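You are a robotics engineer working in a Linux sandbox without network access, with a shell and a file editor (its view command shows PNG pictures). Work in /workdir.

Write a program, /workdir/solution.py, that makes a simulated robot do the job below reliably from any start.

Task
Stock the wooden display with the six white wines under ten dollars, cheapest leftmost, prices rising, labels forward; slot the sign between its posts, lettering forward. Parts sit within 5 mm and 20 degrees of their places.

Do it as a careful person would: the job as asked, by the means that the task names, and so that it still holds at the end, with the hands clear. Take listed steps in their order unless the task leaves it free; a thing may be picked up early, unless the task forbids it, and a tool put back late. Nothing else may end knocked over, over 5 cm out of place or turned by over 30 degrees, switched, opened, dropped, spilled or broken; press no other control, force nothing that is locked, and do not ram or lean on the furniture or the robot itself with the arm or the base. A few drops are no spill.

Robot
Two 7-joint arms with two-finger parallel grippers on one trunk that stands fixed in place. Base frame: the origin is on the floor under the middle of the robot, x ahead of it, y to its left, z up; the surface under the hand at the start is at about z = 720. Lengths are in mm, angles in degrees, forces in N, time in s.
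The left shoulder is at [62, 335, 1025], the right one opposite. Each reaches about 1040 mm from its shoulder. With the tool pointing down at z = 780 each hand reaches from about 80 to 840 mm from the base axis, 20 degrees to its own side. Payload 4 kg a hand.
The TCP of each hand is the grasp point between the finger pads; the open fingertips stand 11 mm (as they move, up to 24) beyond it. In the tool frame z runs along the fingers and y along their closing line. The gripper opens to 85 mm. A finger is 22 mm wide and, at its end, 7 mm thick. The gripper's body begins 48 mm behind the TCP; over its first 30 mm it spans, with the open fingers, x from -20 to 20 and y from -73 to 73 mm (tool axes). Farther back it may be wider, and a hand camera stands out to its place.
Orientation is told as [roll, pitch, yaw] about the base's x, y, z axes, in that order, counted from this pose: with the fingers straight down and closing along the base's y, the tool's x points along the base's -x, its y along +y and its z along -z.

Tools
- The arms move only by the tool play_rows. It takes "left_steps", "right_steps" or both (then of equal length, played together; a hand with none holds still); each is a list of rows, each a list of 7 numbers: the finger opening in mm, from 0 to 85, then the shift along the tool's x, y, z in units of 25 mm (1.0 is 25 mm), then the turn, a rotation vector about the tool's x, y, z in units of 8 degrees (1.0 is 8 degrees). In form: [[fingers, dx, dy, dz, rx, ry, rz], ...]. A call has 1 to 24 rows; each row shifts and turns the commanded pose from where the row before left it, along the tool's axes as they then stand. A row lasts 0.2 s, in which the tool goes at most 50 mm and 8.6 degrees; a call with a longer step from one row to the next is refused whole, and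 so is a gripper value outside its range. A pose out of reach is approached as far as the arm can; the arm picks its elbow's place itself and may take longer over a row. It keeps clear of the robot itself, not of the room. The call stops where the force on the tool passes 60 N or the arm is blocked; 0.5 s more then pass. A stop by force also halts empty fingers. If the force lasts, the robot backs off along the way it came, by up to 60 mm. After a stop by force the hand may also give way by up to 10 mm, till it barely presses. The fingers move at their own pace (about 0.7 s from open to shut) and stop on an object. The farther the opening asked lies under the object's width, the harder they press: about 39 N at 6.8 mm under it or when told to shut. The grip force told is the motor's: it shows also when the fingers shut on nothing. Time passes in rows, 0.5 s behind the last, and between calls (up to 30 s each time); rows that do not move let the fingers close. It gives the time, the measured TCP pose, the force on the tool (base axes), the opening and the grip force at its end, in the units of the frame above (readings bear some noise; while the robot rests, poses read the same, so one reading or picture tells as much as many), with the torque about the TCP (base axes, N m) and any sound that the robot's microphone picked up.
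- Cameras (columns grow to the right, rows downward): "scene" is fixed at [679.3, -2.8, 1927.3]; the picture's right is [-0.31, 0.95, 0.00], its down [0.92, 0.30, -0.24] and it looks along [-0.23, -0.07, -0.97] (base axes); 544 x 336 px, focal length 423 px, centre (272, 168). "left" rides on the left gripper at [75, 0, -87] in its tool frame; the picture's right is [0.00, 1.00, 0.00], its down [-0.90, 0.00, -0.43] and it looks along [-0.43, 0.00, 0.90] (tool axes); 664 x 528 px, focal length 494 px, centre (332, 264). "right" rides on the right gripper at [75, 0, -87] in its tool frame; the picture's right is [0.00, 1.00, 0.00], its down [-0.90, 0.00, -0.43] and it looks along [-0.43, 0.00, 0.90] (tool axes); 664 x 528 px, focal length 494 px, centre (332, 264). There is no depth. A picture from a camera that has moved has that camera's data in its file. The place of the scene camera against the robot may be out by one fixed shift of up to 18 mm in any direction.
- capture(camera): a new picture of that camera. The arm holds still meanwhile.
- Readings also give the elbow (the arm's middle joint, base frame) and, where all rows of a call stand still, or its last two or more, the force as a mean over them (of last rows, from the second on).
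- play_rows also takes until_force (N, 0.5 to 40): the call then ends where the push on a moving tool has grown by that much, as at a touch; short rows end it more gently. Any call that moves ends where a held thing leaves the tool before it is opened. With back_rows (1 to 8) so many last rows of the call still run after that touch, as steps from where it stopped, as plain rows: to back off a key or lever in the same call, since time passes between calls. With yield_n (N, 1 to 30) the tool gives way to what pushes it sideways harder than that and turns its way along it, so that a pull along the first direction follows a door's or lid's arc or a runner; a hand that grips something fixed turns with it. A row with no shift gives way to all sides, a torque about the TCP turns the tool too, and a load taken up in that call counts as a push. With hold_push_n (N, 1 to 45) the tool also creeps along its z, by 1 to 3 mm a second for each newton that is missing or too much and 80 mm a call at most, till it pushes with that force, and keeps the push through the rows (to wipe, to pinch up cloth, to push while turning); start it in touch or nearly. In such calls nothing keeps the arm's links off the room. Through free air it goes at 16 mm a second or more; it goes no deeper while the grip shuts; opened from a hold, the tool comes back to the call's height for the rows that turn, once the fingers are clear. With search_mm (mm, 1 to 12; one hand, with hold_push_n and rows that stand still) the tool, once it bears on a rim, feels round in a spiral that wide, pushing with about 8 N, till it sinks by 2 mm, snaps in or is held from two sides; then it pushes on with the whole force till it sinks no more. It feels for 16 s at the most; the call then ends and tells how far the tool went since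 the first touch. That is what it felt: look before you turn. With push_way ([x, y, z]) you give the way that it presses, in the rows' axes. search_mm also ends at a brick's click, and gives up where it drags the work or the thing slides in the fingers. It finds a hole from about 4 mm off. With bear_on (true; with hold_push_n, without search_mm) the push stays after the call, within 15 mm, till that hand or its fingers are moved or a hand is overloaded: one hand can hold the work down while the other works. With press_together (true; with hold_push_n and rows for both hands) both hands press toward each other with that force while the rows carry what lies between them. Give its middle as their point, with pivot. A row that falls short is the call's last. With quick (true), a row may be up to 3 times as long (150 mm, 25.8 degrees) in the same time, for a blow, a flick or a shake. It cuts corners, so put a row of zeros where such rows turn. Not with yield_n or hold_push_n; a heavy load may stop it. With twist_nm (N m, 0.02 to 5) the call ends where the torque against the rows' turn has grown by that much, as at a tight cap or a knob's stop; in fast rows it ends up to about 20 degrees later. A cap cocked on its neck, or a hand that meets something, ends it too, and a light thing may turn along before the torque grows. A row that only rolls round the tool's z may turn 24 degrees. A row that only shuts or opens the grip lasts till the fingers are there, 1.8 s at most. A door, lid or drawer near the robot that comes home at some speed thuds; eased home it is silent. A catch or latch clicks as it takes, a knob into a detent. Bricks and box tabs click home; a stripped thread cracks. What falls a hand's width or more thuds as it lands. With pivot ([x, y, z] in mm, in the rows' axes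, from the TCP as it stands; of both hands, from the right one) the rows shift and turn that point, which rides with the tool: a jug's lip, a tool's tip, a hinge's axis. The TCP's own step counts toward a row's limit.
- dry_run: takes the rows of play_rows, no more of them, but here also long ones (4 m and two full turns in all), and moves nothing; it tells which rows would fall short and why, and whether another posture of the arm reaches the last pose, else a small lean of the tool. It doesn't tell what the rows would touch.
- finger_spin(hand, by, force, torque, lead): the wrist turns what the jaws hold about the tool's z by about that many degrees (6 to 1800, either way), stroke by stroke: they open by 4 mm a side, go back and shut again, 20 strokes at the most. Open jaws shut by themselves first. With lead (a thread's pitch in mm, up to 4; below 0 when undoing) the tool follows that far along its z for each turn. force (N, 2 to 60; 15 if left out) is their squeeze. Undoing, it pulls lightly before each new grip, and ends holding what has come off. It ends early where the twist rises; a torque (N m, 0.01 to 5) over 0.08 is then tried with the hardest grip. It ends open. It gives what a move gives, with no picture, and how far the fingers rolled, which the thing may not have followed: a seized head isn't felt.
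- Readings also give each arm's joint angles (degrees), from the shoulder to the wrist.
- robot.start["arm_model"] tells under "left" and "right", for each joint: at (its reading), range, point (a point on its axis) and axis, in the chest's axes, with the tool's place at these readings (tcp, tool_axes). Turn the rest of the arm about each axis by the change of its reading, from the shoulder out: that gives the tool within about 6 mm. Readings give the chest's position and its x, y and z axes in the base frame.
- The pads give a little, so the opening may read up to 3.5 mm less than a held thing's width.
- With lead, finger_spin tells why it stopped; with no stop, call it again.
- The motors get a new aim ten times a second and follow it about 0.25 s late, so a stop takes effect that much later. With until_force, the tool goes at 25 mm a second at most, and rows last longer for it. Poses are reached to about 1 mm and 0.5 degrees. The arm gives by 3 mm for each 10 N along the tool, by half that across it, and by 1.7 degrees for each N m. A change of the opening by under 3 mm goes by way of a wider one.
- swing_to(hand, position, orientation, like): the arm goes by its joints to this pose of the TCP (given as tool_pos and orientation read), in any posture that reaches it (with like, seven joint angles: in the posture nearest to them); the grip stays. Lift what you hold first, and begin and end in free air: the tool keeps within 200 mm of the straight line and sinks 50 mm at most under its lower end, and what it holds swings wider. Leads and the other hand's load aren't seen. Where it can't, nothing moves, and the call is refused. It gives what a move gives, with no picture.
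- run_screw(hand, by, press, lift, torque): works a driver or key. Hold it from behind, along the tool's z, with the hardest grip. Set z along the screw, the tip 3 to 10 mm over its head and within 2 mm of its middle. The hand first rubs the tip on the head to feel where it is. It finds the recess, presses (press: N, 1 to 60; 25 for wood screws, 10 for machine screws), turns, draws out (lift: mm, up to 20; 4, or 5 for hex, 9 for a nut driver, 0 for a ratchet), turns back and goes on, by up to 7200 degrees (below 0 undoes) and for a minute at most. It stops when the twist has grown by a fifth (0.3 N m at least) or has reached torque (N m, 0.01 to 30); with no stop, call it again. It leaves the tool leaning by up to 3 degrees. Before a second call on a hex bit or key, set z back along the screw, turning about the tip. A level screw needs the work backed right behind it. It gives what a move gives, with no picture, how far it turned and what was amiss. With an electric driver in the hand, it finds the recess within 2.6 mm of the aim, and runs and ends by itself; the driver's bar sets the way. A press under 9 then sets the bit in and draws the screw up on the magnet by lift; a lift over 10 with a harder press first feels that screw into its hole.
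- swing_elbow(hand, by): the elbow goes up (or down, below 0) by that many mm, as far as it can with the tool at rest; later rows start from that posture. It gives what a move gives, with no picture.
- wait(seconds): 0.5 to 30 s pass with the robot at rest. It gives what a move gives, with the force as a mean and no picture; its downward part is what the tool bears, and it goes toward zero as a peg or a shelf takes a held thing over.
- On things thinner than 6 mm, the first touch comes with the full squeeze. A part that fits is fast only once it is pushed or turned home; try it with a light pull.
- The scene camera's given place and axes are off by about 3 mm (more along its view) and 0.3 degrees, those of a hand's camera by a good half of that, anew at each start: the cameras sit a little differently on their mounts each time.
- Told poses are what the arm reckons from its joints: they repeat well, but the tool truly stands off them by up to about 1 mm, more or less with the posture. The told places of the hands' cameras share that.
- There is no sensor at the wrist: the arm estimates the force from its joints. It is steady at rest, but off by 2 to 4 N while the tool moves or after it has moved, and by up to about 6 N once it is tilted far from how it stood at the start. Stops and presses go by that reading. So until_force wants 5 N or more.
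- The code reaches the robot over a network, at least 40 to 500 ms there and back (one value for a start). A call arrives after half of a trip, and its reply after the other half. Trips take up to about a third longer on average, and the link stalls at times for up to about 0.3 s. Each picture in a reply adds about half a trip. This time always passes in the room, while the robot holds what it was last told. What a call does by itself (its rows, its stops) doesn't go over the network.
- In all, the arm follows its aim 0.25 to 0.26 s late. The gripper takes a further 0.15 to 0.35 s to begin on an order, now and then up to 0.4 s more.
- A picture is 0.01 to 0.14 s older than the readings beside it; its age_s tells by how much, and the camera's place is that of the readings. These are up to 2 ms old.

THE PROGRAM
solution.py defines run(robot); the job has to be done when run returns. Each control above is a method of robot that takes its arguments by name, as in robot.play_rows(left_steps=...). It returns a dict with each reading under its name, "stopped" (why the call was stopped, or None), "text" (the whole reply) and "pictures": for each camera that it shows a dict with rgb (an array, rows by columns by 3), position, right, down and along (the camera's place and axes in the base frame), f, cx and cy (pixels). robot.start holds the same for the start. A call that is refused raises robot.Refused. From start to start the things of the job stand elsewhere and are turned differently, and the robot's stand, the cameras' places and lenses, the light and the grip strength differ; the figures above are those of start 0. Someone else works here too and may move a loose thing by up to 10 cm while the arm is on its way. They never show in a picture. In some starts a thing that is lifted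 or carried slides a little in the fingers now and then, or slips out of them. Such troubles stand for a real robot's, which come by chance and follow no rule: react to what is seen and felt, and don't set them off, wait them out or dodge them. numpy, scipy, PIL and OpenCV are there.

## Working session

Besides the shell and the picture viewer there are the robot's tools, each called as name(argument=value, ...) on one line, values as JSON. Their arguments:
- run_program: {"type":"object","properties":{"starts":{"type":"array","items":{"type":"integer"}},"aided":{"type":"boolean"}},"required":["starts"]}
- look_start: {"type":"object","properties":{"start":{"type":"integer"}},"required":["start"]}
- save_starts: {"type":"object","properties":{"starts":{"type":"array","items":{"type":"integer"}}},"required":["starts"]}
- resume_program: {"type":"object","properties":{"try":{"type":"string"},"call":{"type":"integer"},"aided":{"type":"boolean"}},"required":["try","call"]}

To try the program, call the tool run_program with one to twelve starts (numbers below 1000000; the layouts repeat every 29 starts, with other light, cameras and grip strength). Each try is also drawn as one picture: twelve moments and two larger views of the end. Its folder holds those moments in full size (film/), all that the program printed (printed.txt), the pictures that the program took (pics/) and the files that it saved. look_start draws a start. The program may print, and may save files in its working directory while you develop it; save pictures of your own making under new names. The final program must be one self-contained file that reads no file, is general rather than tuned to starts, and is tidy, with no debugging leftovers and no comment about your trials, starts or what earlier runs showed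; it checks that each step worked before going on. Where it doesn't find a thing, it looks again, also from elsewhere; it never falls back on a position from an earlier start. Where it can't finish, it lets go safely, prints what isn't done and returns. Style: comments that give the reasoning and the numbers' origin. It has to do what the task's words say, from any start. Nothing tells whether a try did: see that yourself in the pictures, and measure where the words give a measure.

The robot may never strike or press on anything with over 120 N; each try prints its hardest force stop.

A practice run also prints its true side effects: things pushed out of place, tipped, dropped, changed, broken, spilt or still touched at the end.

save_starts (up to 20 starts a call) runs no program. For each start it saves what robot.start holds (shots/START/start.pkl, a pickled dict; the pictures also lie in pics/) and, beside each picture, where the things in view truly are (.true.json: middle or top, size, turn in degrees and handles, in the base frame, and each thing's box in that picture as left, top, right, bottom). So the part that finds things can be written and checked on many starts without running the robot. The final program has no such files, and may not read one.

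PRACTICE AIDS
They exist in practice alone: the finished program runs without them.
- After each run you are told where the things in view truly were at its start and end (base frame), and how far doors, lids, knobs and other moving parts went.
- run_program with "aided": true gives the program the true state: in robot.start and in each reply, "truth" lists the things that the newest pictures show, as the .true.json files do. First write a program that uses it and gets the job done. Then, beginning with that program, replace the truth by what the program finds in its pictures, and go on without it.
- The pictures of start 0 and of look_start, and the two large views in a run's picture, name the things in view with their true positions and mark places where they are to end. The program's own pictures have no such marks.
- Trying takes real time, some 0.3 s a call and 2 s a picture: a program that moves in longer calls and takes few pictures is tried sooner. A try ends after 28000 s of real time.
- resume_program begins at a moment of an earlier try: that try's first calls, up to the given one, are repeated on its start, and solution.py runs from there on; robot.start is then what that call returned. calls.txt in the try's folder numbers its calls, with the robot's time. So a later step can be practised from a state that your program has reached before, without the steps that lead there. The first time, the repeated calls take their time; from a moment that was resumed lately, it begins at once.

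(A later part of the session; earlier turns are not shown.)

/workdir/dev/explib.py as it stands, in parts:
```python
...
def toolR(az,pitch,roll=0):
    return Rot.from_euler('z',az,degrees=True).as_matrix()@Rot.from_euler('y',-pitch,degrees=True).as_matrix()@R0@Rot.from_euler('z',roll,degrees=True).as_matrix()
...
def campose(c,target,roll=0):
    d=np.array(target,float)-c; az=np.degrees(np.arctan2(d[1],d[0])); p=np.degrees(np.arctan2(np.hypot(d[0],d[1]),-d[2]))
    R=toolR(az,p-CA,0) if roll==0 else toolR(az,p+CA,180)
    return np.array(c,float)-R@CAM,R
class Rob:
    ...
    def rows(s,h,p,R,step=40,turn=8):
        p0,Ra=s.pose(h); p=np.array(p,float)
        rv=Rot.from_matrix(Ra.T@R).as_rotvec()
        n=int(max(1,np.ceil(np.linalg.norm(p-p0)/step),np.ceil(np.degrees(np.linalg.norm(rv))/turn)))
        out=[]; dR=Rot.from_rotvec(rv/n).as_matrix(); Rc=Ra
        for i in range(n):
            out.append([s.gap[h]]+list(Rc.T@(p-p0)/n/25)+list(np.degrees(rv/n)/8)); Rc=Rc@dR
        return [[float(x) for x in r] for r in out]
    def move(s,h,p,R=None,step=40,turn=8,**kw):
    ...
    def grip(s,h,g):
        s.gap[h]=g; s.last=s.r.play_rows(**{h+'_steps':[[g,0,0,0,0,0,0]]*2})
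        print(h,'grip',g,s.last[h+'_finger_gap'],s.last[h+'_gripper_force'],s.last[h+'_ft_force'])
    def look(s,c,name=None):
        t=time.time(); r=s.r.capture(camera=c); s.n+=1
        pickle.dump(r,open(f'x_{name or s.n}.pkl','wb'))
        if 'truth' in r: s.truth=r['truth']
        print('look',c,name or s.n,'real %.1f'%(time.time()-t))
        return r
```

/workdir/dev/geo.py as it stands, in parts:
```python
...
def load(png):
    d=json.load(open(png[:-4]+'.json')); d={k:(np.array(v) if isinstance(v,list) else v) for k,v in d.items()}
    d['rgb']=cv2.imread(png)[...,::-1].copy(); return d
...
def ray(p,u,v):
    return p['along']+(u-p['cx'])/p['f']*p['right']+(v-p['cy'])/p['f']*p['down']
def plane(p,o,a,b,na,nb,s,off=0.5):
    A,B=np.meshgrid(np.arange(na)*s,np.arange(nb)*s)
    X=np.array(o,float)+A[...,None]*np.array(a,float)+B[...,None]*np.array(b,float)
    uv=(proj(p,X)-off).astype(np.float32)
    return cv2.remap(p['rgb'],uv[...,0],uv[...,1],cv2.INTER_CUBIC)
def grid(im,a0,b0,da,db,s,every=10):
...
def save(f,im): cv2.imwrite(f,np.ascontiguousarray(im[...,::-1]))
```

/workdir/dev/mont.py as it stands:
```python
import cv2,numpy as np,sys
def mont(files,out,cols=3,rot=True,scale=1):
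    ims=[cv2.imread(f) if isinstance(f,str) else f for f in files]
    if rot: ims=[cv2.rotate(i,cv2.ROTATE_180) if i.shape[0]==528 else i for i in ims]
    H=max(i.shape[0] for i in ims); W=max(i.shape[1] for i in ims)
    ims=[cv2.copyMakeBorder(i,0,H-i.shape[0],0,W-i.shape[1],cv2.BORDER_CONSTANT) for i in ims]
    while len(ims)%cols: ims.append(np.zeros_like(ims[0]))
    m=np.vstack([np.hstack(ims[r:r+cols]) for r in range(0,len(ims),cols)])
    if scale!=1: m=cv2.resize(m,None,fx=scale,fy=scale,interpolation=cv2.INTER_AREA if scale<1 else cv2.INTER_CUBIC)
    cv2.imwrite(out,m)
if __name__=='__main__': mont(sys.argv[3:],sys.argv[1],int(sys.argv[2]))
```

View /workdir/tmp/a.png

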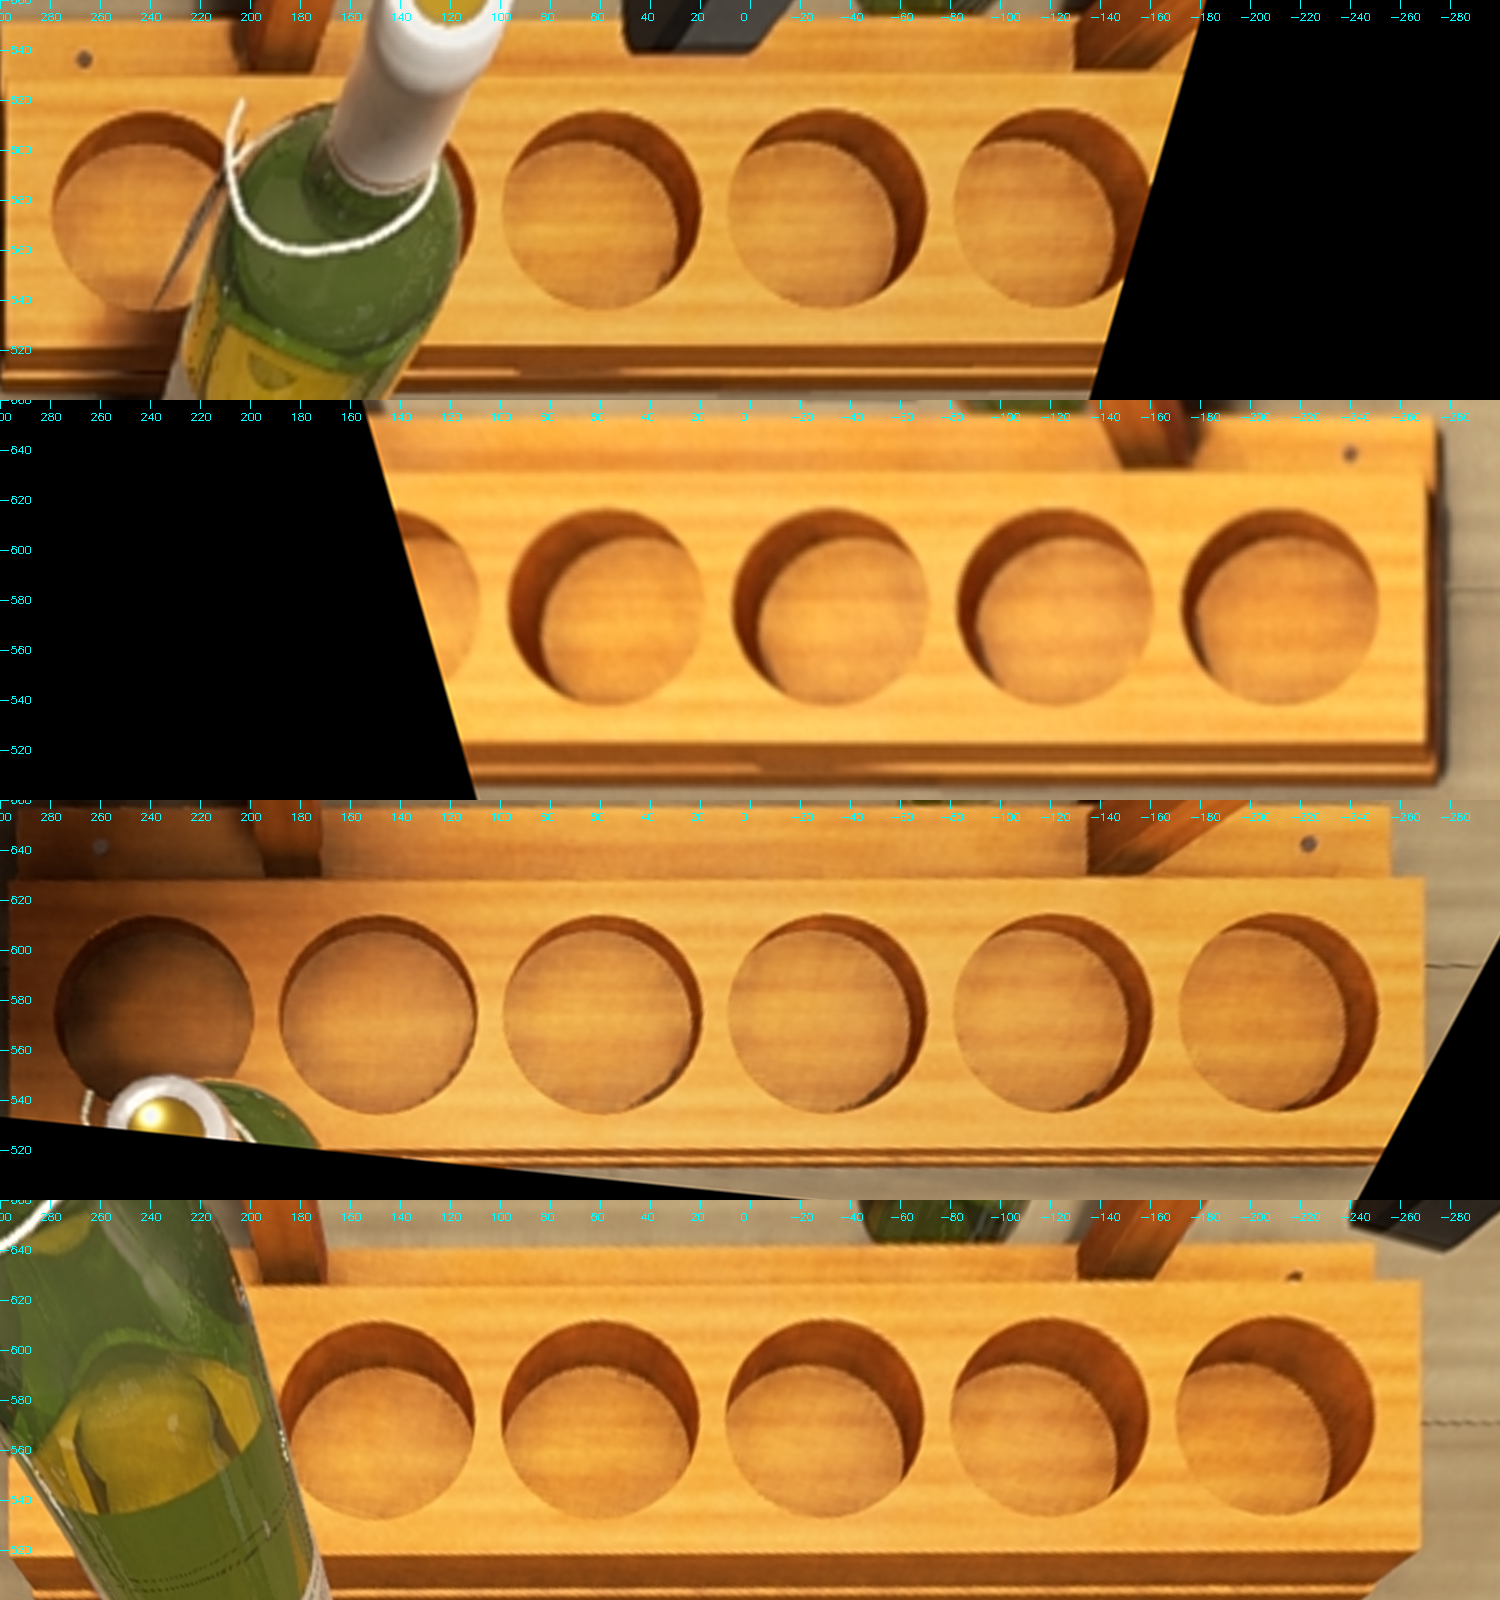

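```bash
cd /workdir; cat > tmp/t.py <<'EOF'
import sys; sys.path.insert(0,'dev')
from geo import *
P={n:load(f'runs/003_start0/pics/{n}.png') for n in ['003_scene','004_left','005_right','008_left','012_left','015_left','018_left','022_right','024_right','027_right']}
def onz(n,u,v,z):
    p=P[n]; d=ray(p,664-u,528-v); return (p['position']+d*(z-p['position'][2])/d[2]).round(0)
print('table corners',onz('004_left',83,476,720),onz('004_left',162,58,720),onz('005_right',1204-664,481,720),onz('005_right',1136-664,62,720))
def tri(obs):
    A=0;b=0
    for n,u,v in obs:
        p=P[n]; d=ray(p,664-u,528-v); d/=np.linalg.norm(d); M=np.eye(3)-np.outer(d,d); A=A+M; b=b+M@p['position']
    return np.linalg.solve(A,b).round()
# wall: line of the dado rail seen from two cameras
def pl(n,a,b):
    p=P[n]; N=np.cross(ray(p,664-a[0],528-a[1]),ray(p,664-b[0],528-b[1])); return N/np.linalg.norm(N),p['position']
A=[pl('015_left',(0,238),(420,100)),pl('024_right',(0,1143-1056),(240,1151-1056))]
for n,c in A: print(n,c)
ims=[]
for n in ['015_left','024_right','027_right','008_left']:
    y0=215 if n in('015_left','008_left') else -120
    ims.append(grid(plane(P[n],[644,y0,1120],[0,-1,0],[0,0,-1],400,600,.2),y0,1120,-1,-1,.2,10))
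a=np.hstack(ims); ims=[]
for n in ['015_left','012_left','027_right','008_left']:
    y0=215 if n!='027_right' else -130
    ims.append(grid(plane(P[n],[680,y0,1100],[0,-1,0],[-1,0,0],400,400,.15),y0,680,-1,-1,.15,10))
save('tmp/a.png',np.vstack([a,np.hstack(ims)]))
EOF
python3 tmp/t.py
cat > solution.py <<'EOF'
import sys,os; sys.path.insert(0,'/workdir/dev')
from explib import *
def roll(b,h,deg):
    n=int(np.ceil(abs(deg)/20)); b.last=b.r.play_rows(**{h+'_steps':[[b.gap[h],0,0,0,0,0,deg/n/8]]*n}); print(b.last['text'])
def run(robot):
    b=Rob(robot)
    b.move('right',[400,-300,1200],toolR(0,0))
    b.move('left',[400,250,1200],toolR(0,0))
    print(b.last['text'])
    roll(b,'left',-180); roll(b,'right',180)
    for h,c,t in [('left',[400,300,1400],[500,300,720]),('left',[600,188,1300],[656,188,1100]),('left',[560,60,1250],[656,188,1070]),('left',[300,330,1200],[494,363,900]),('left',[330,400,1170],[530,500,900]),('left',[400,300,1400],[500,300,720]),
                  ('right',[400,-300,1400],[500,-300,720]),('right',[600,-158,1300],[656,-158,1100]),('right',[560,-30,1250],[656,-158,1070]),('right',[400,-400,1170],[569,-493,900]),('right',[560,-300,1170],[472,-365,900])]:
        p,R=campose(np.array(c,float),t,180)
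        print(robot.dry_run(**{h+'_steps':b.rows(h,p,R)[:24]})['text'])
        if p[2]<1070: continue
        b.move(h,p,R); b.look(h); print(b.last[h+'_elbow'])
EOF
```

```text
table corners [256. 613. 720.] [956. 620. 720.] [ 257. -585.  720.] [ 954. -591.  720.]
[ 0.0137556  -0.32177154 -0.94671741] [ 399.8  100.1 1200.4]
[-0.05660287  0.02620168 -0.9980529 ] [ 330.  -129.5 1152.5]
```

View /workdir/tmp/a.png

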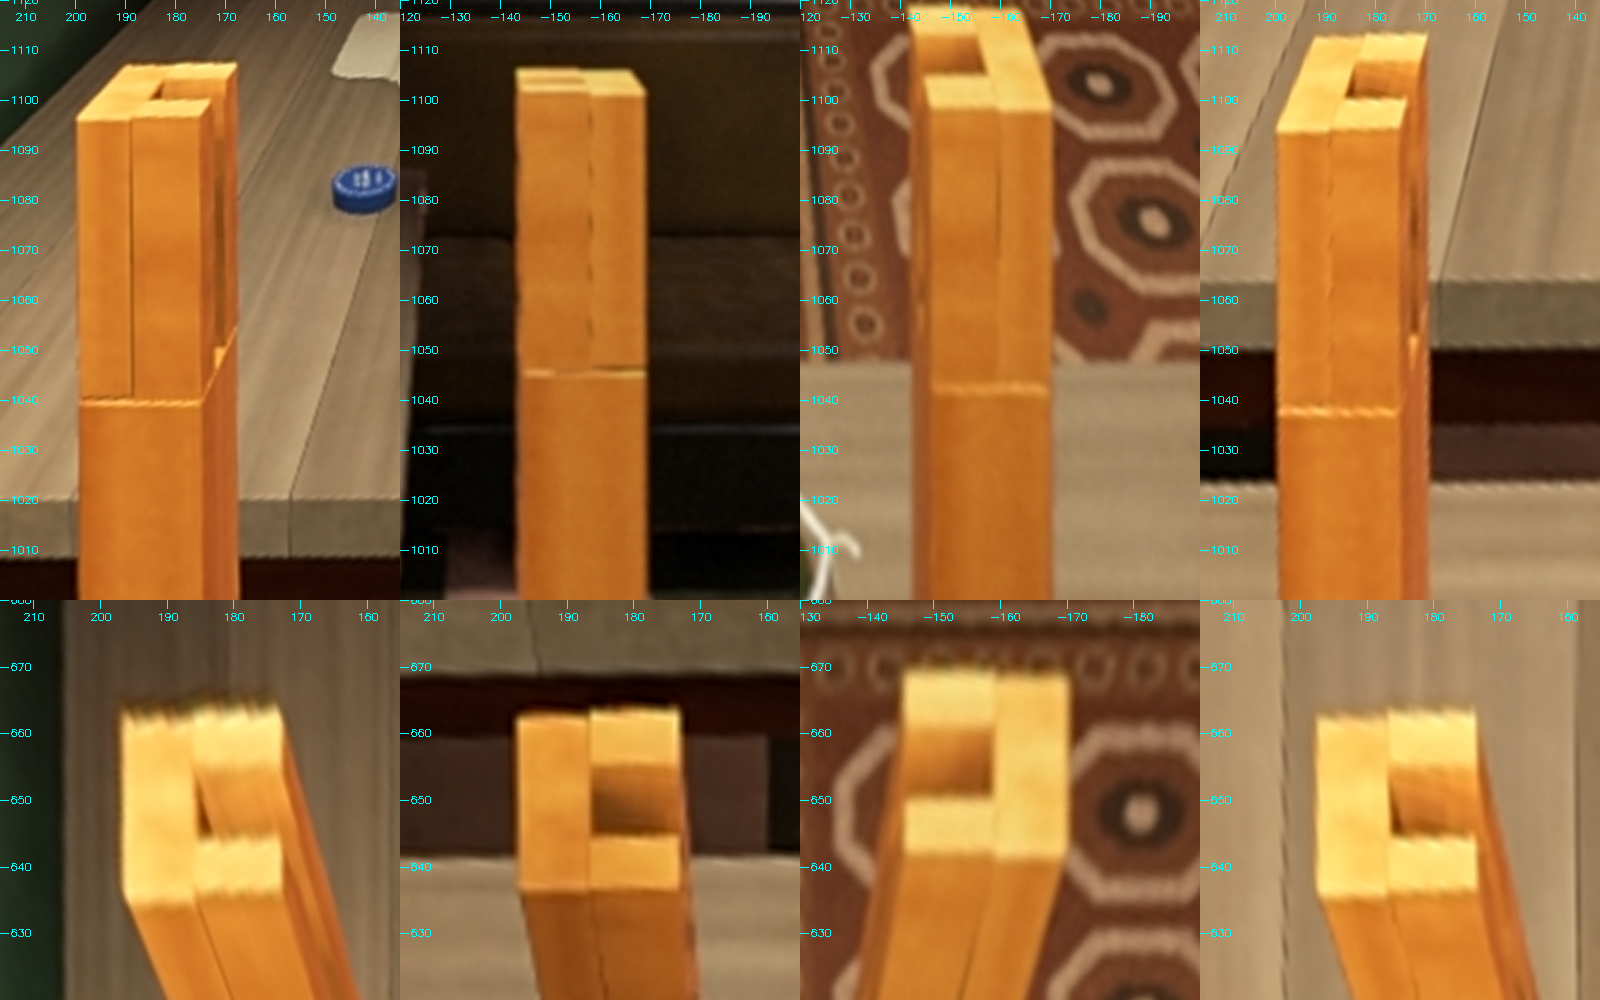

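run_program(starts=[0], aided=true)

```text
start 0: the program ran to its end; ended at 33 s after 31 calls; force stops 0; side effects: none; picture: runs/004_start0/film.png
truly, at the start (base frame, mm): pinot gris bottle middle [494.0, 363.0, 868.0], turned -147.0 degrees; riesling bottle middle [707.0, -99.0, 868.0], turned 16.0 degrees; chenin blanc bottle middle [569.0, -493.0, 868.0], turned -171.0 degrees; chardonnay bottle middle [317.0, 275.0, 868.0], turned 80.0 degrees; sauvignon blanc bottle middle [484.0, 207.0, 868.0], turned 156.0 degrees; viognier bottle middle [472.0, -365.0, 868.0], turned 46.0 degrees; chalkboard sign middle [365.0, 15.0, 773.0], turned -90.0 degrees; muscadet bottle middle [339.0, -233.0, 868.0], turned -114.0 degrees; merlot bottle middle [339.0, 393.0, 868.0], turned -76.0 degrees; gamay bottle middle [340.0, -491.0, 868.0], turned -130.0 degrees
truly, at the end (base frame, mm): pinot gris bottle middle [494.0, 363.0, 868.0], turned -147.0 degrees; riesling bottle middle [707.0, -99.0, 868.0], turned 16.0 degrees; chenin blanc bottle middle [569.0, -493.0, 868.0], turned -171.0 degrees; chardonnay bottle middle [317.0, 275.0, 868.0], turned 80.0 degrees; sauvignon blanc bottle middle [484.0, 207.0, 868.0], turned 156.0 degrees; viognier bottle middle [472.0, -365.0, 868.0], turned 46.0 degrees; chalkboard sign middle [365.0, 15.0, 773.0], turned -90.0 degrees; muscadet bottle middle [339.0, -233.0, 868.0], turned -114.0 degrees
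row is in reach
left move [ 600.9  188.  1185.1] err [ 1.   0.9 -1.1] 0.4 F [-0.8, -1.2, -2.0] T [0.0, -0.31, 0.22] gap 85.2 q [36.5, 7.1, 16.1, 87.7, 16.6, 47.8, -28.4] t 15.0 pics [] real 1.7
look left 2 real 1.3
[107.1, 301.9, 1442.2]
every row is in reach
left move [ 590.7  100.9 1147.2] err [-0.6  0.3  0.8] 0.25 F [-4.5, -1.2, -2.5] T [0.14, -0.74, -0.25] gap 85.2 q [70.1, 44.2, 39.8, 63.9, 40.8, 84.1, -98.0] t 17.9 pics [] real 2.1
look left 3 real 1.9
[166.9, 54.0, 1323.9]
left hand would fall short: row 9 (row 9: joint 4 at its end (1 is at the shoulder); short by 36.0 mm and 4.0 degrees; no clear posture reaches the last pose from here; it does with the tool turned by [8.0, 1.0, 13.0] degrees about the base axes)
left move [ 335.2  336.  1090.8] err [ 26.3 -23.1   5.7] 4.4 F [-1.6, -2.7, -1.5] T [0.16, -0.26, 0.57] gap 85.2 q [93.1, -27.9, 15.1, 145.0, 67.9, 82.4, -117.3] t 21.2 pics [] real 2.6
look left 4 real 1.5
[76.2, 524.9, 1397.0]
left hand would fall short: row 1, 2, 3 (row 1: joint 4 at its end (1 is at the shoulder); short by 20.0 mm and 2.0 degrees; no clear posture reaches the last pose from here; it does with the tool turned by [-7.0, 13.0, 0.0] degrees about the base axes)
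every row is in reach
left move [ 386.4  300.  1285.9] err [0.5 0.5 0.1] 0.57 F [-0.6, -2.5, -1.5] T [0.06, -0.19, 0.6] gap 85.2 q [105.1, -34.0, 30.0, 86.7, 51.5, 105.6, -55.3] t 23.6 pics [] real 1.5
look left 5 real 1.4
[127.0, 552.9, 1376.2]
every row is in reach
right move [ 386.4 -300.  1285.9] err [-0.6  0.3  0.3] 0.4 F [0.0, 1.9, -3.7] T [-0.16, -0.29, -0.33] gap 85.2 q [17.0, -18.8, 3.0, 86.4, 9.1, 79.3, -13.4] t 25.6 pics [] real 1.4
look right 6 real 1.2
[-67.8, -374.9, 1423.0]
every row is in reach
right move [ 600.9 -158.  1185.1] err [ 0.5 -0.8 -0. ] 0.35 F [0.2, 1.0, -2.9] T [-0.04, -0.26, -0.22] gap 85.2 q [20.5, 9.2, -7.9, 85.2, 25.5, 50.6, -37.8] t 28.8 pics [] real 2.1
look right 7 real 1.4
[123.9, -311.8, 1440.2]
every row is in reach
right move [ 590.7  -70.9 1147.2] err [-0.3  0.6 -1.1] 0.42 F [-0.9, 3.5, -1.2] T [-0.48, -0.01, -0.34] gap 85.2 q [61.9, 44.9, 19.5, 56.6, 52.1, 93.8, -102.3] t 32.3 pics [] real 2.4
look right 8 real 1.6
[206.0, -69.2, 1320.9]
every row is in reach
right hand would fall short: row 6, 7, 8, 9, 10, 11, 12 (row 6: joint 6 at its end (1 is at the shoulder); short by 6.0 mm and 2.0 degrees; no clear posture reaches the last pose from here; it does with the tool turned by [1.0, -13.0, 8.0] degrees about the base axes)
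```

```bash
cd /workdir; grep -E "move|joint angles|allow|elbow" runs/004_start0/printed.txt | head -32| cut -c1-170; python3 dev/mont.py tmp/a.png 3 $(ls runs/004_start0/pics/*.png | tail -8 | head -6); python3 - <<'EOF'
import sys; sys.path.insert(0,'/workdir/dev')
from mont import *; import glob
mont(sorted(glob.glob('/workdir/runs/004_start0/pics/*.png'))[3:9],'/workdir/tmp/a.png',3,rot=False)
EOF
```

```text
right move [ 400 -300 1200] err [0.  0.1 0.3] 0.3 F [-0.6, 1.2, -0.5] T [-0.22, 0.03, -0.06] gap 85.2 q [-46.2, 11.5, -65.3, 72.0, 10.5, 102.8, 163.6] t 1.6 pics [] real 
left move [ 400  250 1200] err [ 0.3  0.4 -0.3] 0.14 F [0.3, 0.3, -1.0] T [0.09, 0.44, 0.23] gap 85.2 q [12.2, 5.7, -0.7, 72.2, 0.0, 102.1, 167.1] t 2.9 pics [] real 0.9
left_joint angles: [12.2, 5.7, -0.7, 72.2, 0.0, 102.1, 167.1]
left_elbow: [101.9, 326.2, 1443.1]
right_joint angles: [-46.0, 11.6, -65.3, 72.0, 10.7, 102.8, 163.4]
right_elbow: [108.1, -393.0, 1438.1]
left joints allow a turn about the tool's z of: [10.0, -340.0]
left_joint angles: [34.4, 5.6, 25.0, 72.6, -2.4, 102.4, -10.4]
left_elbow: [100.1, 310.1, 1443.0]
right_joint angles: [-46.0, 11.6, -65.3, 72.0, 10.7, 102.9, 163.4]
right_elbow: [108.1, -393.0, 1438.1]
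left joints allow a turn about the tool's z of: [180.0, -170.0]
left_joint angles: [34.4, 5.6, 24.9, 72.6, -2.3, 102.5, -10.3]
left_elbow: [100.1, 310.1, 1443.0]
right_joint angles: [14.8, 4.5, 11.4, 73.5, -1.1, 102.2, -3.4]
right_elbow: [95.0, -326.8, 1444.0]
right joints allow a turn about the tool's z of: [170.0, -180.0]
left move [ 386.4  300.  1285.9] err [-0.6  0.1  0.3] 0.38 F [0.1, -3.0, -0.3] T [0.33, -0.02, 0.51] gap 85.2 q [38.9, -20.4, 13.8, 86.9, 18.2, 81.2, -22.2] t 12.5 pics [
left move [ 600.9  188.  1185.1] err [ 1.   0.9 -1.1] 0.4 F [-0.8, -1.2, -2.0] T [0.0, -0.31, 0.22] gap 85.2 q [36.5, 7.1, 16.1, 87.7, 16.6, 47.8, -28.4] t 15.0 pics [] r
left move [ 590.7  100.9 1147.2] err [-0.6  0.3  0.8] 0.25 F [-4.5, -1.2, -2.5] T [0.14, -0.74, -0.25] gap 85.2 q [70.1, 44.2, 39.8, 63.9, 40.8, 84.1, -98.0] t 17.9 pics 
left move [ 335.2  336.  1090.8] err [ 26.3 -23.1   5.7] 4.4 F [-1.6, -2.7, -1.5] T [0.16, -0.26, 0.57] gap 85.2 q [93.1, -27.9, 15.1, 145.0, 67.9, 82.4, -117.3] t 21.2 p
left move [ 386.4  300.  1285.9] err [0.5 0.5 0.1] 0.57 F [-0.6, -2.5, -1.5] T [0.06, -0.19, 0.6] gap 85.2 q [105.1, -34.0, 30.0, 86.7, 51.5, 105.6, -55.3] t 23.6 pics []
right move [ 386.4 -300.  1285.9] err [-0.6  0.3  0.3] 0.4 F [0.0, 1.9, -3.7] T [-0.16, -0.29, -0.33] gap 85.2 q [17.0, -18.8, 3.0, 86.4, 9.1, 79.3, -13.4] t 25.6 pics []
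right move [ 600.9 -158.  1185.1] err [ 0.5 -0.8 -0. ] 0.35 F [0.2, 1.0, -2.9] T [-0.04, -0.26, -0.22] gap 85.2 q [20.5, 9.2, -7.9, 85.2, 25.5, 50.6, -37.8] t 28.8 pics [
right move [ 590.7  -70.9 1147.2] err [-0.3  0.6 -1.1] 0.42 F [-0.9, 3.5, -1.2] T [-0.48, -0.01, -0.34] gap 85.2 q [61.9, 44.9, 19.5, 56.6, 52.1, 93.8, -102.3] t 32.3 pic
```

View /workdir/tmp/a.png

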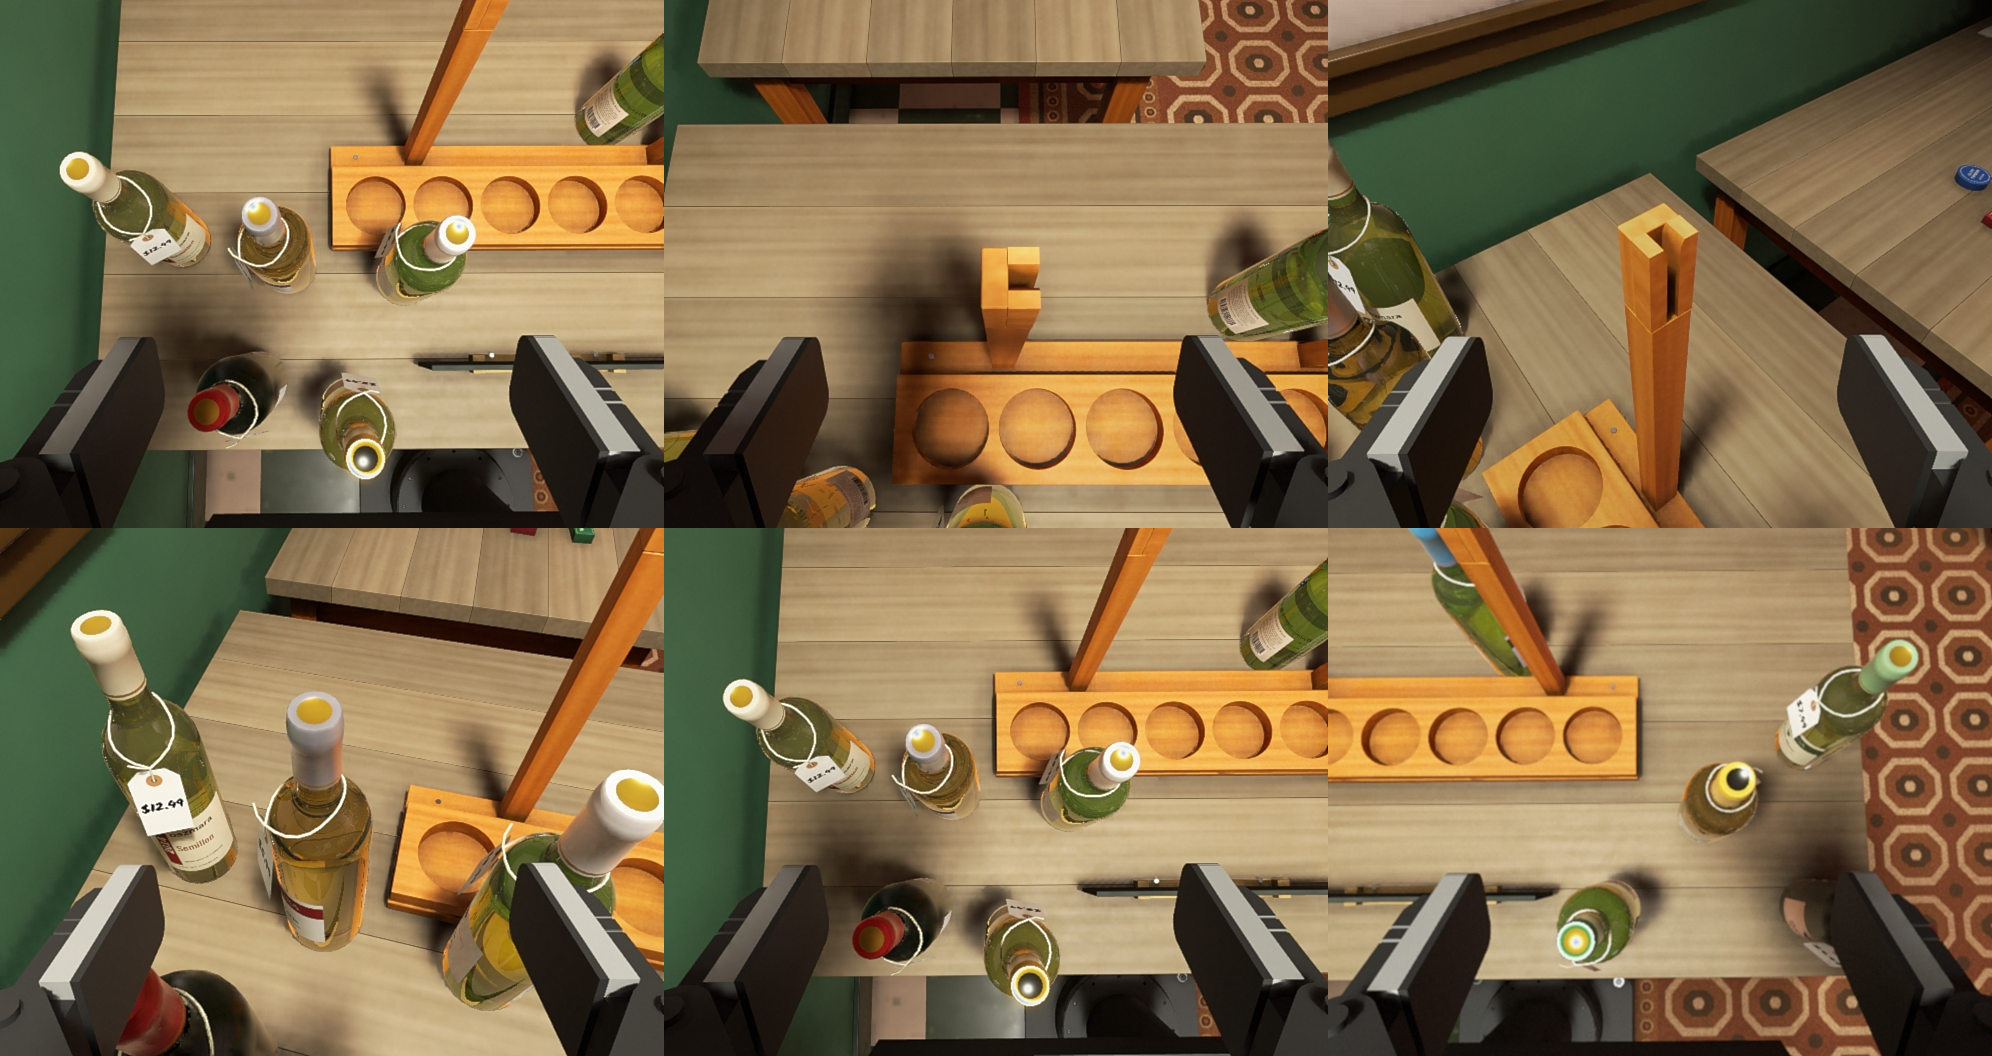

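```bash
cd /workdir; cat >> dev/explib.py <<'EOF'
def roll(b,h,deg):
    n=int(np.ceil(abs(deg)/20)); b.last=b.r.play_rows(**{h+'_steps':[[b.gap[h],0,0,0,0,0,deg/n/8]]*n})
def true(b,name):
    for t in b.truth:
        if t['name'].startswith(name):
            y=np.radians(t['yaw']); return np.array(t['centre'][:2])-6*np.array([np.sin(y),-np.cos(y)]),t
def up(b,h):
    try:
        b.last=b.r.swing_elbow(hand=h,by=200); print('elbow',b.last[h+'_elbow'],b.last[h+'_joint angles'],b.last['time_s'])
    except b.r.Refused as e: print('refused',e)
EOF
cat > solution.py <<'EOF'
import sys,os; sys.path.insert(0,'/workdir/dev')
from explib import *
def run(robot):
    b=Rob(robot)
    b.move('right',[400,-300,1200],toolR(0,0))
    b.move('left',[400,250,1200],toolR(0,0))
    roll(b,'left',-180); roll(b,'right',180); up(b,'left'); up(b,'right')
    xy,t=true(b,'sauv')
    b.gap['left']=60
    b.move('left',[*xy,1080],toolR(0,0,180)); b.look('left')
    b.move('left',[*xy,996],toolR(0,0,180),step=20); b.look('left')
    b.grip('left',0); b.grip('left',0);print(b.last['text'])
    b.look('left');print(true(b,'sauv'))
    b.move('left',[*xy,1016],step=10); b.look('left');print(true(b,'sauv'))
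    b.move('left',[470,60,1016],step=20); b.look('left');print(true(b,'sauv'))
    b.move('left',[470,60,1156],step=20); b.look('left');print(true(b,'sauv'))
    p,R=campose(np.array([400,-230,1170.]),[470,60,1020],180); print(p)
    b.move('right',p,R); up(b,'right')
    roll(b,'left',-150)
    for k in range(8):
        b.look('right',f'turn{k}'); print(true(b,'sauv'),b.last['left_tool_pos'],b.last['left_orientation'],b.last['left_ft_force'],b.last['left_torque'],b.last['left_finger_gap'])
        if k<7: roll(b,'left',45)
    roll(b,'left',-165)
    b.move('left',[575,60,1156],step=20)
    b.move('left',[575,60,1046],step=20); b.look('left');print(true(b,'sauv'))
    b.move('left',[575,60,1000],step=5,until_force=8); print(b.last['text']); b.look('left');print(true(b,'sauv'))
    b.grip('left',60); b.look('left');print(true(b,'sauv'))
    b.move('left',[575,60,1150],step=20); b.look('left');print(true(b,'sauv'))
EOF
```

```text
(no output)
```

run_program(starts=[0], aided=true)

```text
start 0: the program ran to its end; ended at 64 s after 47 calls; force stops 0; side effects: none; picture: runs/005_start0/film.png
truly, at the start (base frame, mm): pinot gris bottle middle [494.0, 363.0, 868.0], turned -147.0 degrees; riesling bottle middle [707.0, -99.0, 868.0], turned 16.0 degrees; chenin blanc bottle middle [569.0, -493.0, 868.0], turned -171.0 degrees; chardonnay bottle middle [317.0, 275.0, 868.0], turned 80.0 degrees; sauvignon blanc bottle middle [484.0, 207.0, 868.0], turned 156.0 degrees; viognier bottle middle [472.0, -365.0, 868.0], turned 46.0 degrees; chalkboard sign middle [365.0, 15.0, 773.0], turned -90.0 degrees; muscadet bottle middle [339.0, -233.0, 868.0], turned -114.0 degrees; merlot bottle middle [339.0, 393.0, 868.0], turned -76.0 degrees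; gamay bottle middle [340.0, -491.0, 868.0], turned -130.0 degrees
truly, at the end (base frame, mm): pinot gris bottle middle [494.0, 363.0, 868.0], turned -147.0 degrees; riesling bottle middle [707.0, -99.0, 868.0], turned 16.0 degrees; chenin blanc bottle middle [569.0, -493.0, 868.0], turned -171.0 degrees; chardonnay bottle middle [317.0, 275.0, 868.0], turned 80.0 degrees; sauvignon blanc bottle middle [576.0, 66.0, 886.0], turned 156.0 degrees; viognier bottle middle [472.0, -365.0, 868.0], turned 46.0 degrees; chalkboard sign middle [365.0, 15.0, 773.0], turned -90.0 degrees; muscadet bottle middle [339.0, -233.0, 868.0], turned -114.0 degrees; gamay bottle middle [340.0, -491.0, 868.0], turned -130.0 degrees
575   60 1046] err [-0.9  0.3 -0.1] 0.51 F [-0.5, -0.9, -12.7] T [0.01, 0.11, 0.18] gap 29.5 q [27.4, 39.1, -0.4, 50.2, 0.3, 90.5, -27.6] t 56.0 pics [] real 2.4
look left 15 real 1.2
(array([573.55958014,  60.51872725]), {'name': 'sauvignon blanc bottle', 'centre': [576.0, 66.0, 917.0], 'size': [75.0, 87.0, 296.0], 'yaw': 156.0, 'tilt': 0, 'foot_top_z': [769.0, 1065.0]})
STOP stopped in row 10 (left hand): the force on the tool changed by as much as was asked; the commanded pose now lies on the row's line, as far along as the tool got
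left move [ 575   60 1000] err [ 0.7  0.2 14.6] 0.0 F [-0.1, -1.3, -10.2] T [0.03, -0.11, 0.09] gap 29.5 q [27.2, 39.5, -0.5, 55.3, 0.3, 85.1, -27.6] t 58.9 pics [] real 2.7
time_s: 58.9
left_tool_pos: [575.7, 60.2, 1014.6]
left_orientation: [0.1, 0.2, 179.9]
left_ft_force: [-0.1, -1.3, -10.2]
left_torque: [0.03, -0.11, 0.09]
left_finger_gap: 29.5
left_gripper_force: 38.7
left_joint angles: [27.2, 39.5, -0.5, 55.3, 0.3, 85.1, -27.6]
left_elbow: [300.0, 211.9, 1350.1]
right_tool_pos: [421.2, -147.5, 1092.4]
right_orientation: [14.9, 88.8, -88.9]
right_ft_force: [-0.1, -0.6, -5.1]
right_torque: [1.5, -0.33, -0.13]
right_finger_gap: 85.2
right_gripper_force: 0.1
right_joint angles: [149.1, -28.8, 174.7, 131.5, -77.0, 90.8, 160.4]
right_elbow: [243.1, -418.0, 1394.0]
left joints allow a turn about the tool's z of: [220.0, -160.0]
chest position: [0.3, -0.1, 1024.8]
chest axes: [[1.0, 0.0, -0.0002], [0.0, 1.0, 0.0], [0.0002, 0.0, 1.0]]
stopped in row 10 (left hand): the force on the tool changed by as much as was asked; the commanded pose now lies on the row's line, as far along as the tool got
look left 16 real 1.3
(array([574.55958014,  60.51872725]), {'name': 'sauvignon blanc bottle', 'centre': [577.0, 66.0, 886.0], 'size': [75.0, 87.0, 296.0], 'yaw': 156.0, 'tilt': 0, 'foot_top_z': [738.0, 1035.0]})
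left grip 60 60.5 0.0 [0.8, -1.1, 0.6]
look left 17 real 0.9
(array([573.55958014,  60.51872725]), {'name': 'sauvignon blanc bottle', 'centre': [576.0, 66.0, 886.0], 'size': [75.0, 87.0, 296.0], 'yaw': 156.0, 'tilt': 0, 'foot_top_z': [738.0, 1034.0]})
left move [ 575   60 1150] err [ 0.  -0.1 -0.1] 0.0 F [0.1, -0.5, -1.5] T [-0.02, 0.14, 0.18] gap 60.0 q [27.6, 44.9, 0.2, 19.4, -0.2, 115.5, -27.4] t 63.2 pics [] real 1.5
look left 18 real 1.0
(array([573.55958014,  60.51872725]), {'name': 'sauvignon blanc bottle', 'centre': [576.0, 66.0, 886.0], 'size': [75.0, 87.0, 296.0], 'yaw': 156.0, 'tilt': 0, 'foot_top_z': [738.0, 1034.0]})
```

```bash
cd /workdir; grep -vE "^(left_|right_|chest|time|look)" runs/005_start0/printed.txt | sed -e "s/'name': 'sauvignon blanc bottle', //; s/'size': .75.0, 87.0, 296.0., //; s/pics.*//" | head -36| cut -c1-230; python3 - <<'EOF'
import sys; sys.path.insert(0,'/workdir/dev')
from mont import *; import glob
f=sorted(glob.glob('/workdir/runs/005_start0/pics/*.png'))[3:]
print(len(f))
mont([f[i] for i in (0,2,4,14,15,17)],'/workdir/tmp/a.png',3,rot=False,scale=.8)
mont([cv2.imread(x)[:,180:480] for x in f[6:14]],'/workdir/tmp/b.png',4,rot=False,scale=1.3)
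EOF
```

```text
right move [ 400 -300 1200] err [0.  0.1 0.3] 0.3 F [-0.6, 1.2, -0.5] T [-0.22, 0.03, -0.06] gap 85.2 q [-46.2, 11.5, -65.3, 72.0, 10.5, 102.8, 163.6] t 1.6 
left move [ 400  250 1200] err [ 0.3  0.4 -0.3] 0.14 F [0.3, 0.3, -1.0] T [0.09, 0.44, 0.23] gap 85.2 q [12.2, 5.7, -0.7, 72.2, 0.0, 102.1, 167.1] t 2.9 
elbow [100.1, 310.1, 1443.0] [34.4, 5.6, 24.9, 72.6, -2.3, 102.5, -10.3] 11.6
elbow [95.0, -326.8, 1444.0] [14.7, 4.5, 11.4, 73.5, -1.1, 102.2, -3.2] 12.5
left move [ 481.6  201.5 1080. ] err [0.7 0.3 0.3] 0.22 F [0.4, -0.7, -0.5] T [-0.07, 0.02, 0.09] gap 60.5 q [34.2, 18.3, 25.2, 79.4, -7.8, 84.0, -9.5] t 14.0 
left move [481.6 201.5 996. ] err [ 0.4 -0.1 -0.8] 0.42 F [-0.1, 0.4, 0.3] T [-0.01, 0.11, 0.37] gap 60.5 q [33.4, 21.2, 23.6, 91.3, -9.0, 69.5, -7.7] t 15.8 
left grip 0 29.5 38.8 [-0.3, -0.8, 0.3]
left grip 0 29.5 38.6 [-0.3, -1.2, 0.6]
left joints allow a turn about the tool's z of: [200.0, -220.0]
(array([481.55958014, 201.51872725]), {'centre': [484.0, 207.0, 868.0], 'yaw': 156.0, 'tilt': 0, 'foot_top_z': [720.0, 1016.0]})
left move [ 481.6  201.5 1016. ] err [ 0.   0.8 -0.1] 0.22 F [-0.8, -1.3, -12.7] T [0.05, -0.17, 0.15] gap 29.5 q [33.6, 20.0, 23.7, 88.9, -8.2, 72.7, -8.3] t 20.0 
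(array([481.55958014, 203.51872725]), {'centre': [484.0, 209.0, 887.0], 'yaw': 156.0, 'tilt': 0, 'foot_top_z': [739.0, 1035.0]})
left move [ 470   60 1016] err [ 1.8  0.7 -1.1] 0.22 F [-0.7, 0.5, -12.7] T [0.0, -0.11, 0.05] gap 29.5 q [46.8, 26.8, 21.9, 78.7, -9.8, 76.2, -24.4] t 22.5 
(array([471.55958014,  60.51872725]), {'centre': [474.0, 66.0, 887.0], 'yaw': 156.0, 'tilt': 0, 'foot_top_z': [739.0, 1035.0]})
left move [ 470   60 1156] err [ 0.1 -1.3 -0.5] 0.0 F [1.0, -0.4, -13.6] T [0.09, 0.16, 0.2] gap 29.5 q [44.5, 25.9, 21.5, 53.9, -9.3, 101.4, -26.5] t 24.9 
(array([469.55958014,  59.51872725]), {'centre': [472.0, 65.0, 1028.0], 'yaw': 156.0, 'tilt': 0, 'foot_top_z': [880.0, 1176.0]})
[ 420.07153744 -146.84648773 1093.3408402 ]
right move [ 420.1 -146.8 1093.3] err [ 1.  -0.1 -0.8] 0.47 F [-0.1, -0.7, -5.9] T [1.5, -0.42, -0.18] gap 85.2 q [108.2, -55.7, 106.5, 132.6, -65.4, 40.9, 146.2] t 29.2 
elbow [243.1, -418.0, 1394.0] [149.3, -28.7, 174.9, 131.5, -77.0, 90.9, 160.4] 32.4
(array([470.85410197,  59.52671151]), {'centre': [466.0, 56.0, 1028.0], 'yaw': -54.0, 'tilt': 0, 'foot_top_z': [880.0, 1176.0]}) [470.1, 58.6, 1155.8] [0.3, 0.2, -30.7] [1.0, -1.3, -12.4] [0.06, 0.28, 0.24] 29.5
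(array([470.92613004,  59.06139321]), {'centre': [465.0, 60.0, 1028.0], 'yaw': -99.0, 'tilt': 0, 'foot_top_z': [880.0, 1177.0]}) [470.3, 59.6, 1156.2] [0.2, -0.2, -75.3] [0.2, -0.5, -11.7] [0.15, -0.04, 0.19] 29.5
(array([471.52671151,  59.14589803]), {'centre': [468.0, 64.0, 1028.0], 'yaw': -144.0, 'tilt': 1, 'foot_top_z': [880.0, 1177.0]}) [470.4, 59.5, 1156.2] [0.4, -0.1, -120.1] [-0.4, -1.1, -11.7] [0.19, -0.16, 0.08] 29.5
(array([469.06139321,  59.07386996]), {'centre': [470.0, 65.0, 1028.0], 'yaw': 171.0, 'tilt': 0, 'foot_top_z': [879.0, 1176.0]}) [469.9, 59.1, 1155.6] [0.2, 0.1, -165.4] [-0.1, -1.2, -13.2] [0.15, 0.12, 0.28] 29.5
(array([470.14589803,  59.47328849]), {'centre': [475.0, 63.0, 1027.0], 'yaw': 126.0, 'tilt': 0, 'foot_top_z': [879.0, 1175.0]}) [470.0, 58.8, 1155.5] [0.4, 0.1, 149.8] [0.2, -0.7, -12.3] [0.27, 0.11, 0.21] 29.5
(array([470.07386996,  59.93860679]), {'centre': [476.0, 59.0, 1029.0], 'yaw': 81.0, 'tilt': 0, 'foot_top_z': [881.0, 1177.0]}) [469.7, 59.1, 1156.6] [-0.1, 0.2, 105.0] [0.0, 0.2, -12.6] [-0.16, 0.12, 0.2] 29.5
(array([470.47328849,  60.85410197]), {'centre': [474.0, 56.0, 1028.0], 'yaw': 36.0, 'tilt': 0, 'foot_top_z': [880.0, 1177.0]}) [469.8, 58.7, 1156.1] [0.0, -0.2, 59.9] [-0.5, -1.9, -11.4] [0.12, -0.02, 0.09] 29.5
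(array([470.93860679,  58.92613004]), {'centre': [470.0, 53.0, 1028.0], 'yaw': -9.0, 'tilt': 0, 'foot_top_z': [880.0, 1176.0]}) [470.1, 59.4, 1156.4] [0.0, 0.1, 15.0] [-0.5, 0.3, -12.7] [-0.05, 0.03, 0.22] 29.5
left move [ 575   60 1156] err [0.9 1.3 0.6] 0.22 F [-1.1, -0.1, -12.4] T [0.2, 0.1, 0.26] gap 29.5 q [27.4, 45.9, 0.0, 15.8, 0.0, 117.8, -26.8] t 54.2 
left move [ 575   60 1046] err [-0.9  0.3 -0.1] 0.51 F [-0.5, -0.9, -12.7] T [0.01, 0.11, 0.18] gap 29.5 q [27.4, 39.1, -0.4, 50.2, 0.3, 90.5, -27.6] t 56.0 
(array([573.55958014,  60.51872725]), {'centre': [576.0, 66.0, 917.0], 'yaw': 156.0, 'tilt': 0, 'foot_top_z': [769.0, 1065.0]})
STOP stopped in row 10 (left hand): the force on the tool changed by as much as was asked; the commanded pose now lies on the row's line, as far along as the tool got
left move [ 575   60 1000] err [ 0.7  0.2 14.6] 0.0 F [-0.1, -1.3, -10.2] T [0.03, -0.11, 0.09] gap 29.5 q [27.2, 39.5, -0.5, 55.3, 0.3, 85.1, -27.6] t 58.9 
left joints allow a turn about the tool's z of: [220.0, -160.0]
stopped in row 10 (left hand): the force on the tool changed by as much as was asked; the commanded pose now lies on the row's line, as far along as the tool got
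(array([574.55958014,  60.51872725]), {'centre': [577.0, 66.0, 886.0], 'yaw': 156.0, 'tilt': 0, 'foot_top_z': [738.0, 1035.0]})
left grip 60 60.5 0.0 [0.8, -1.1, 0.6]
18
```

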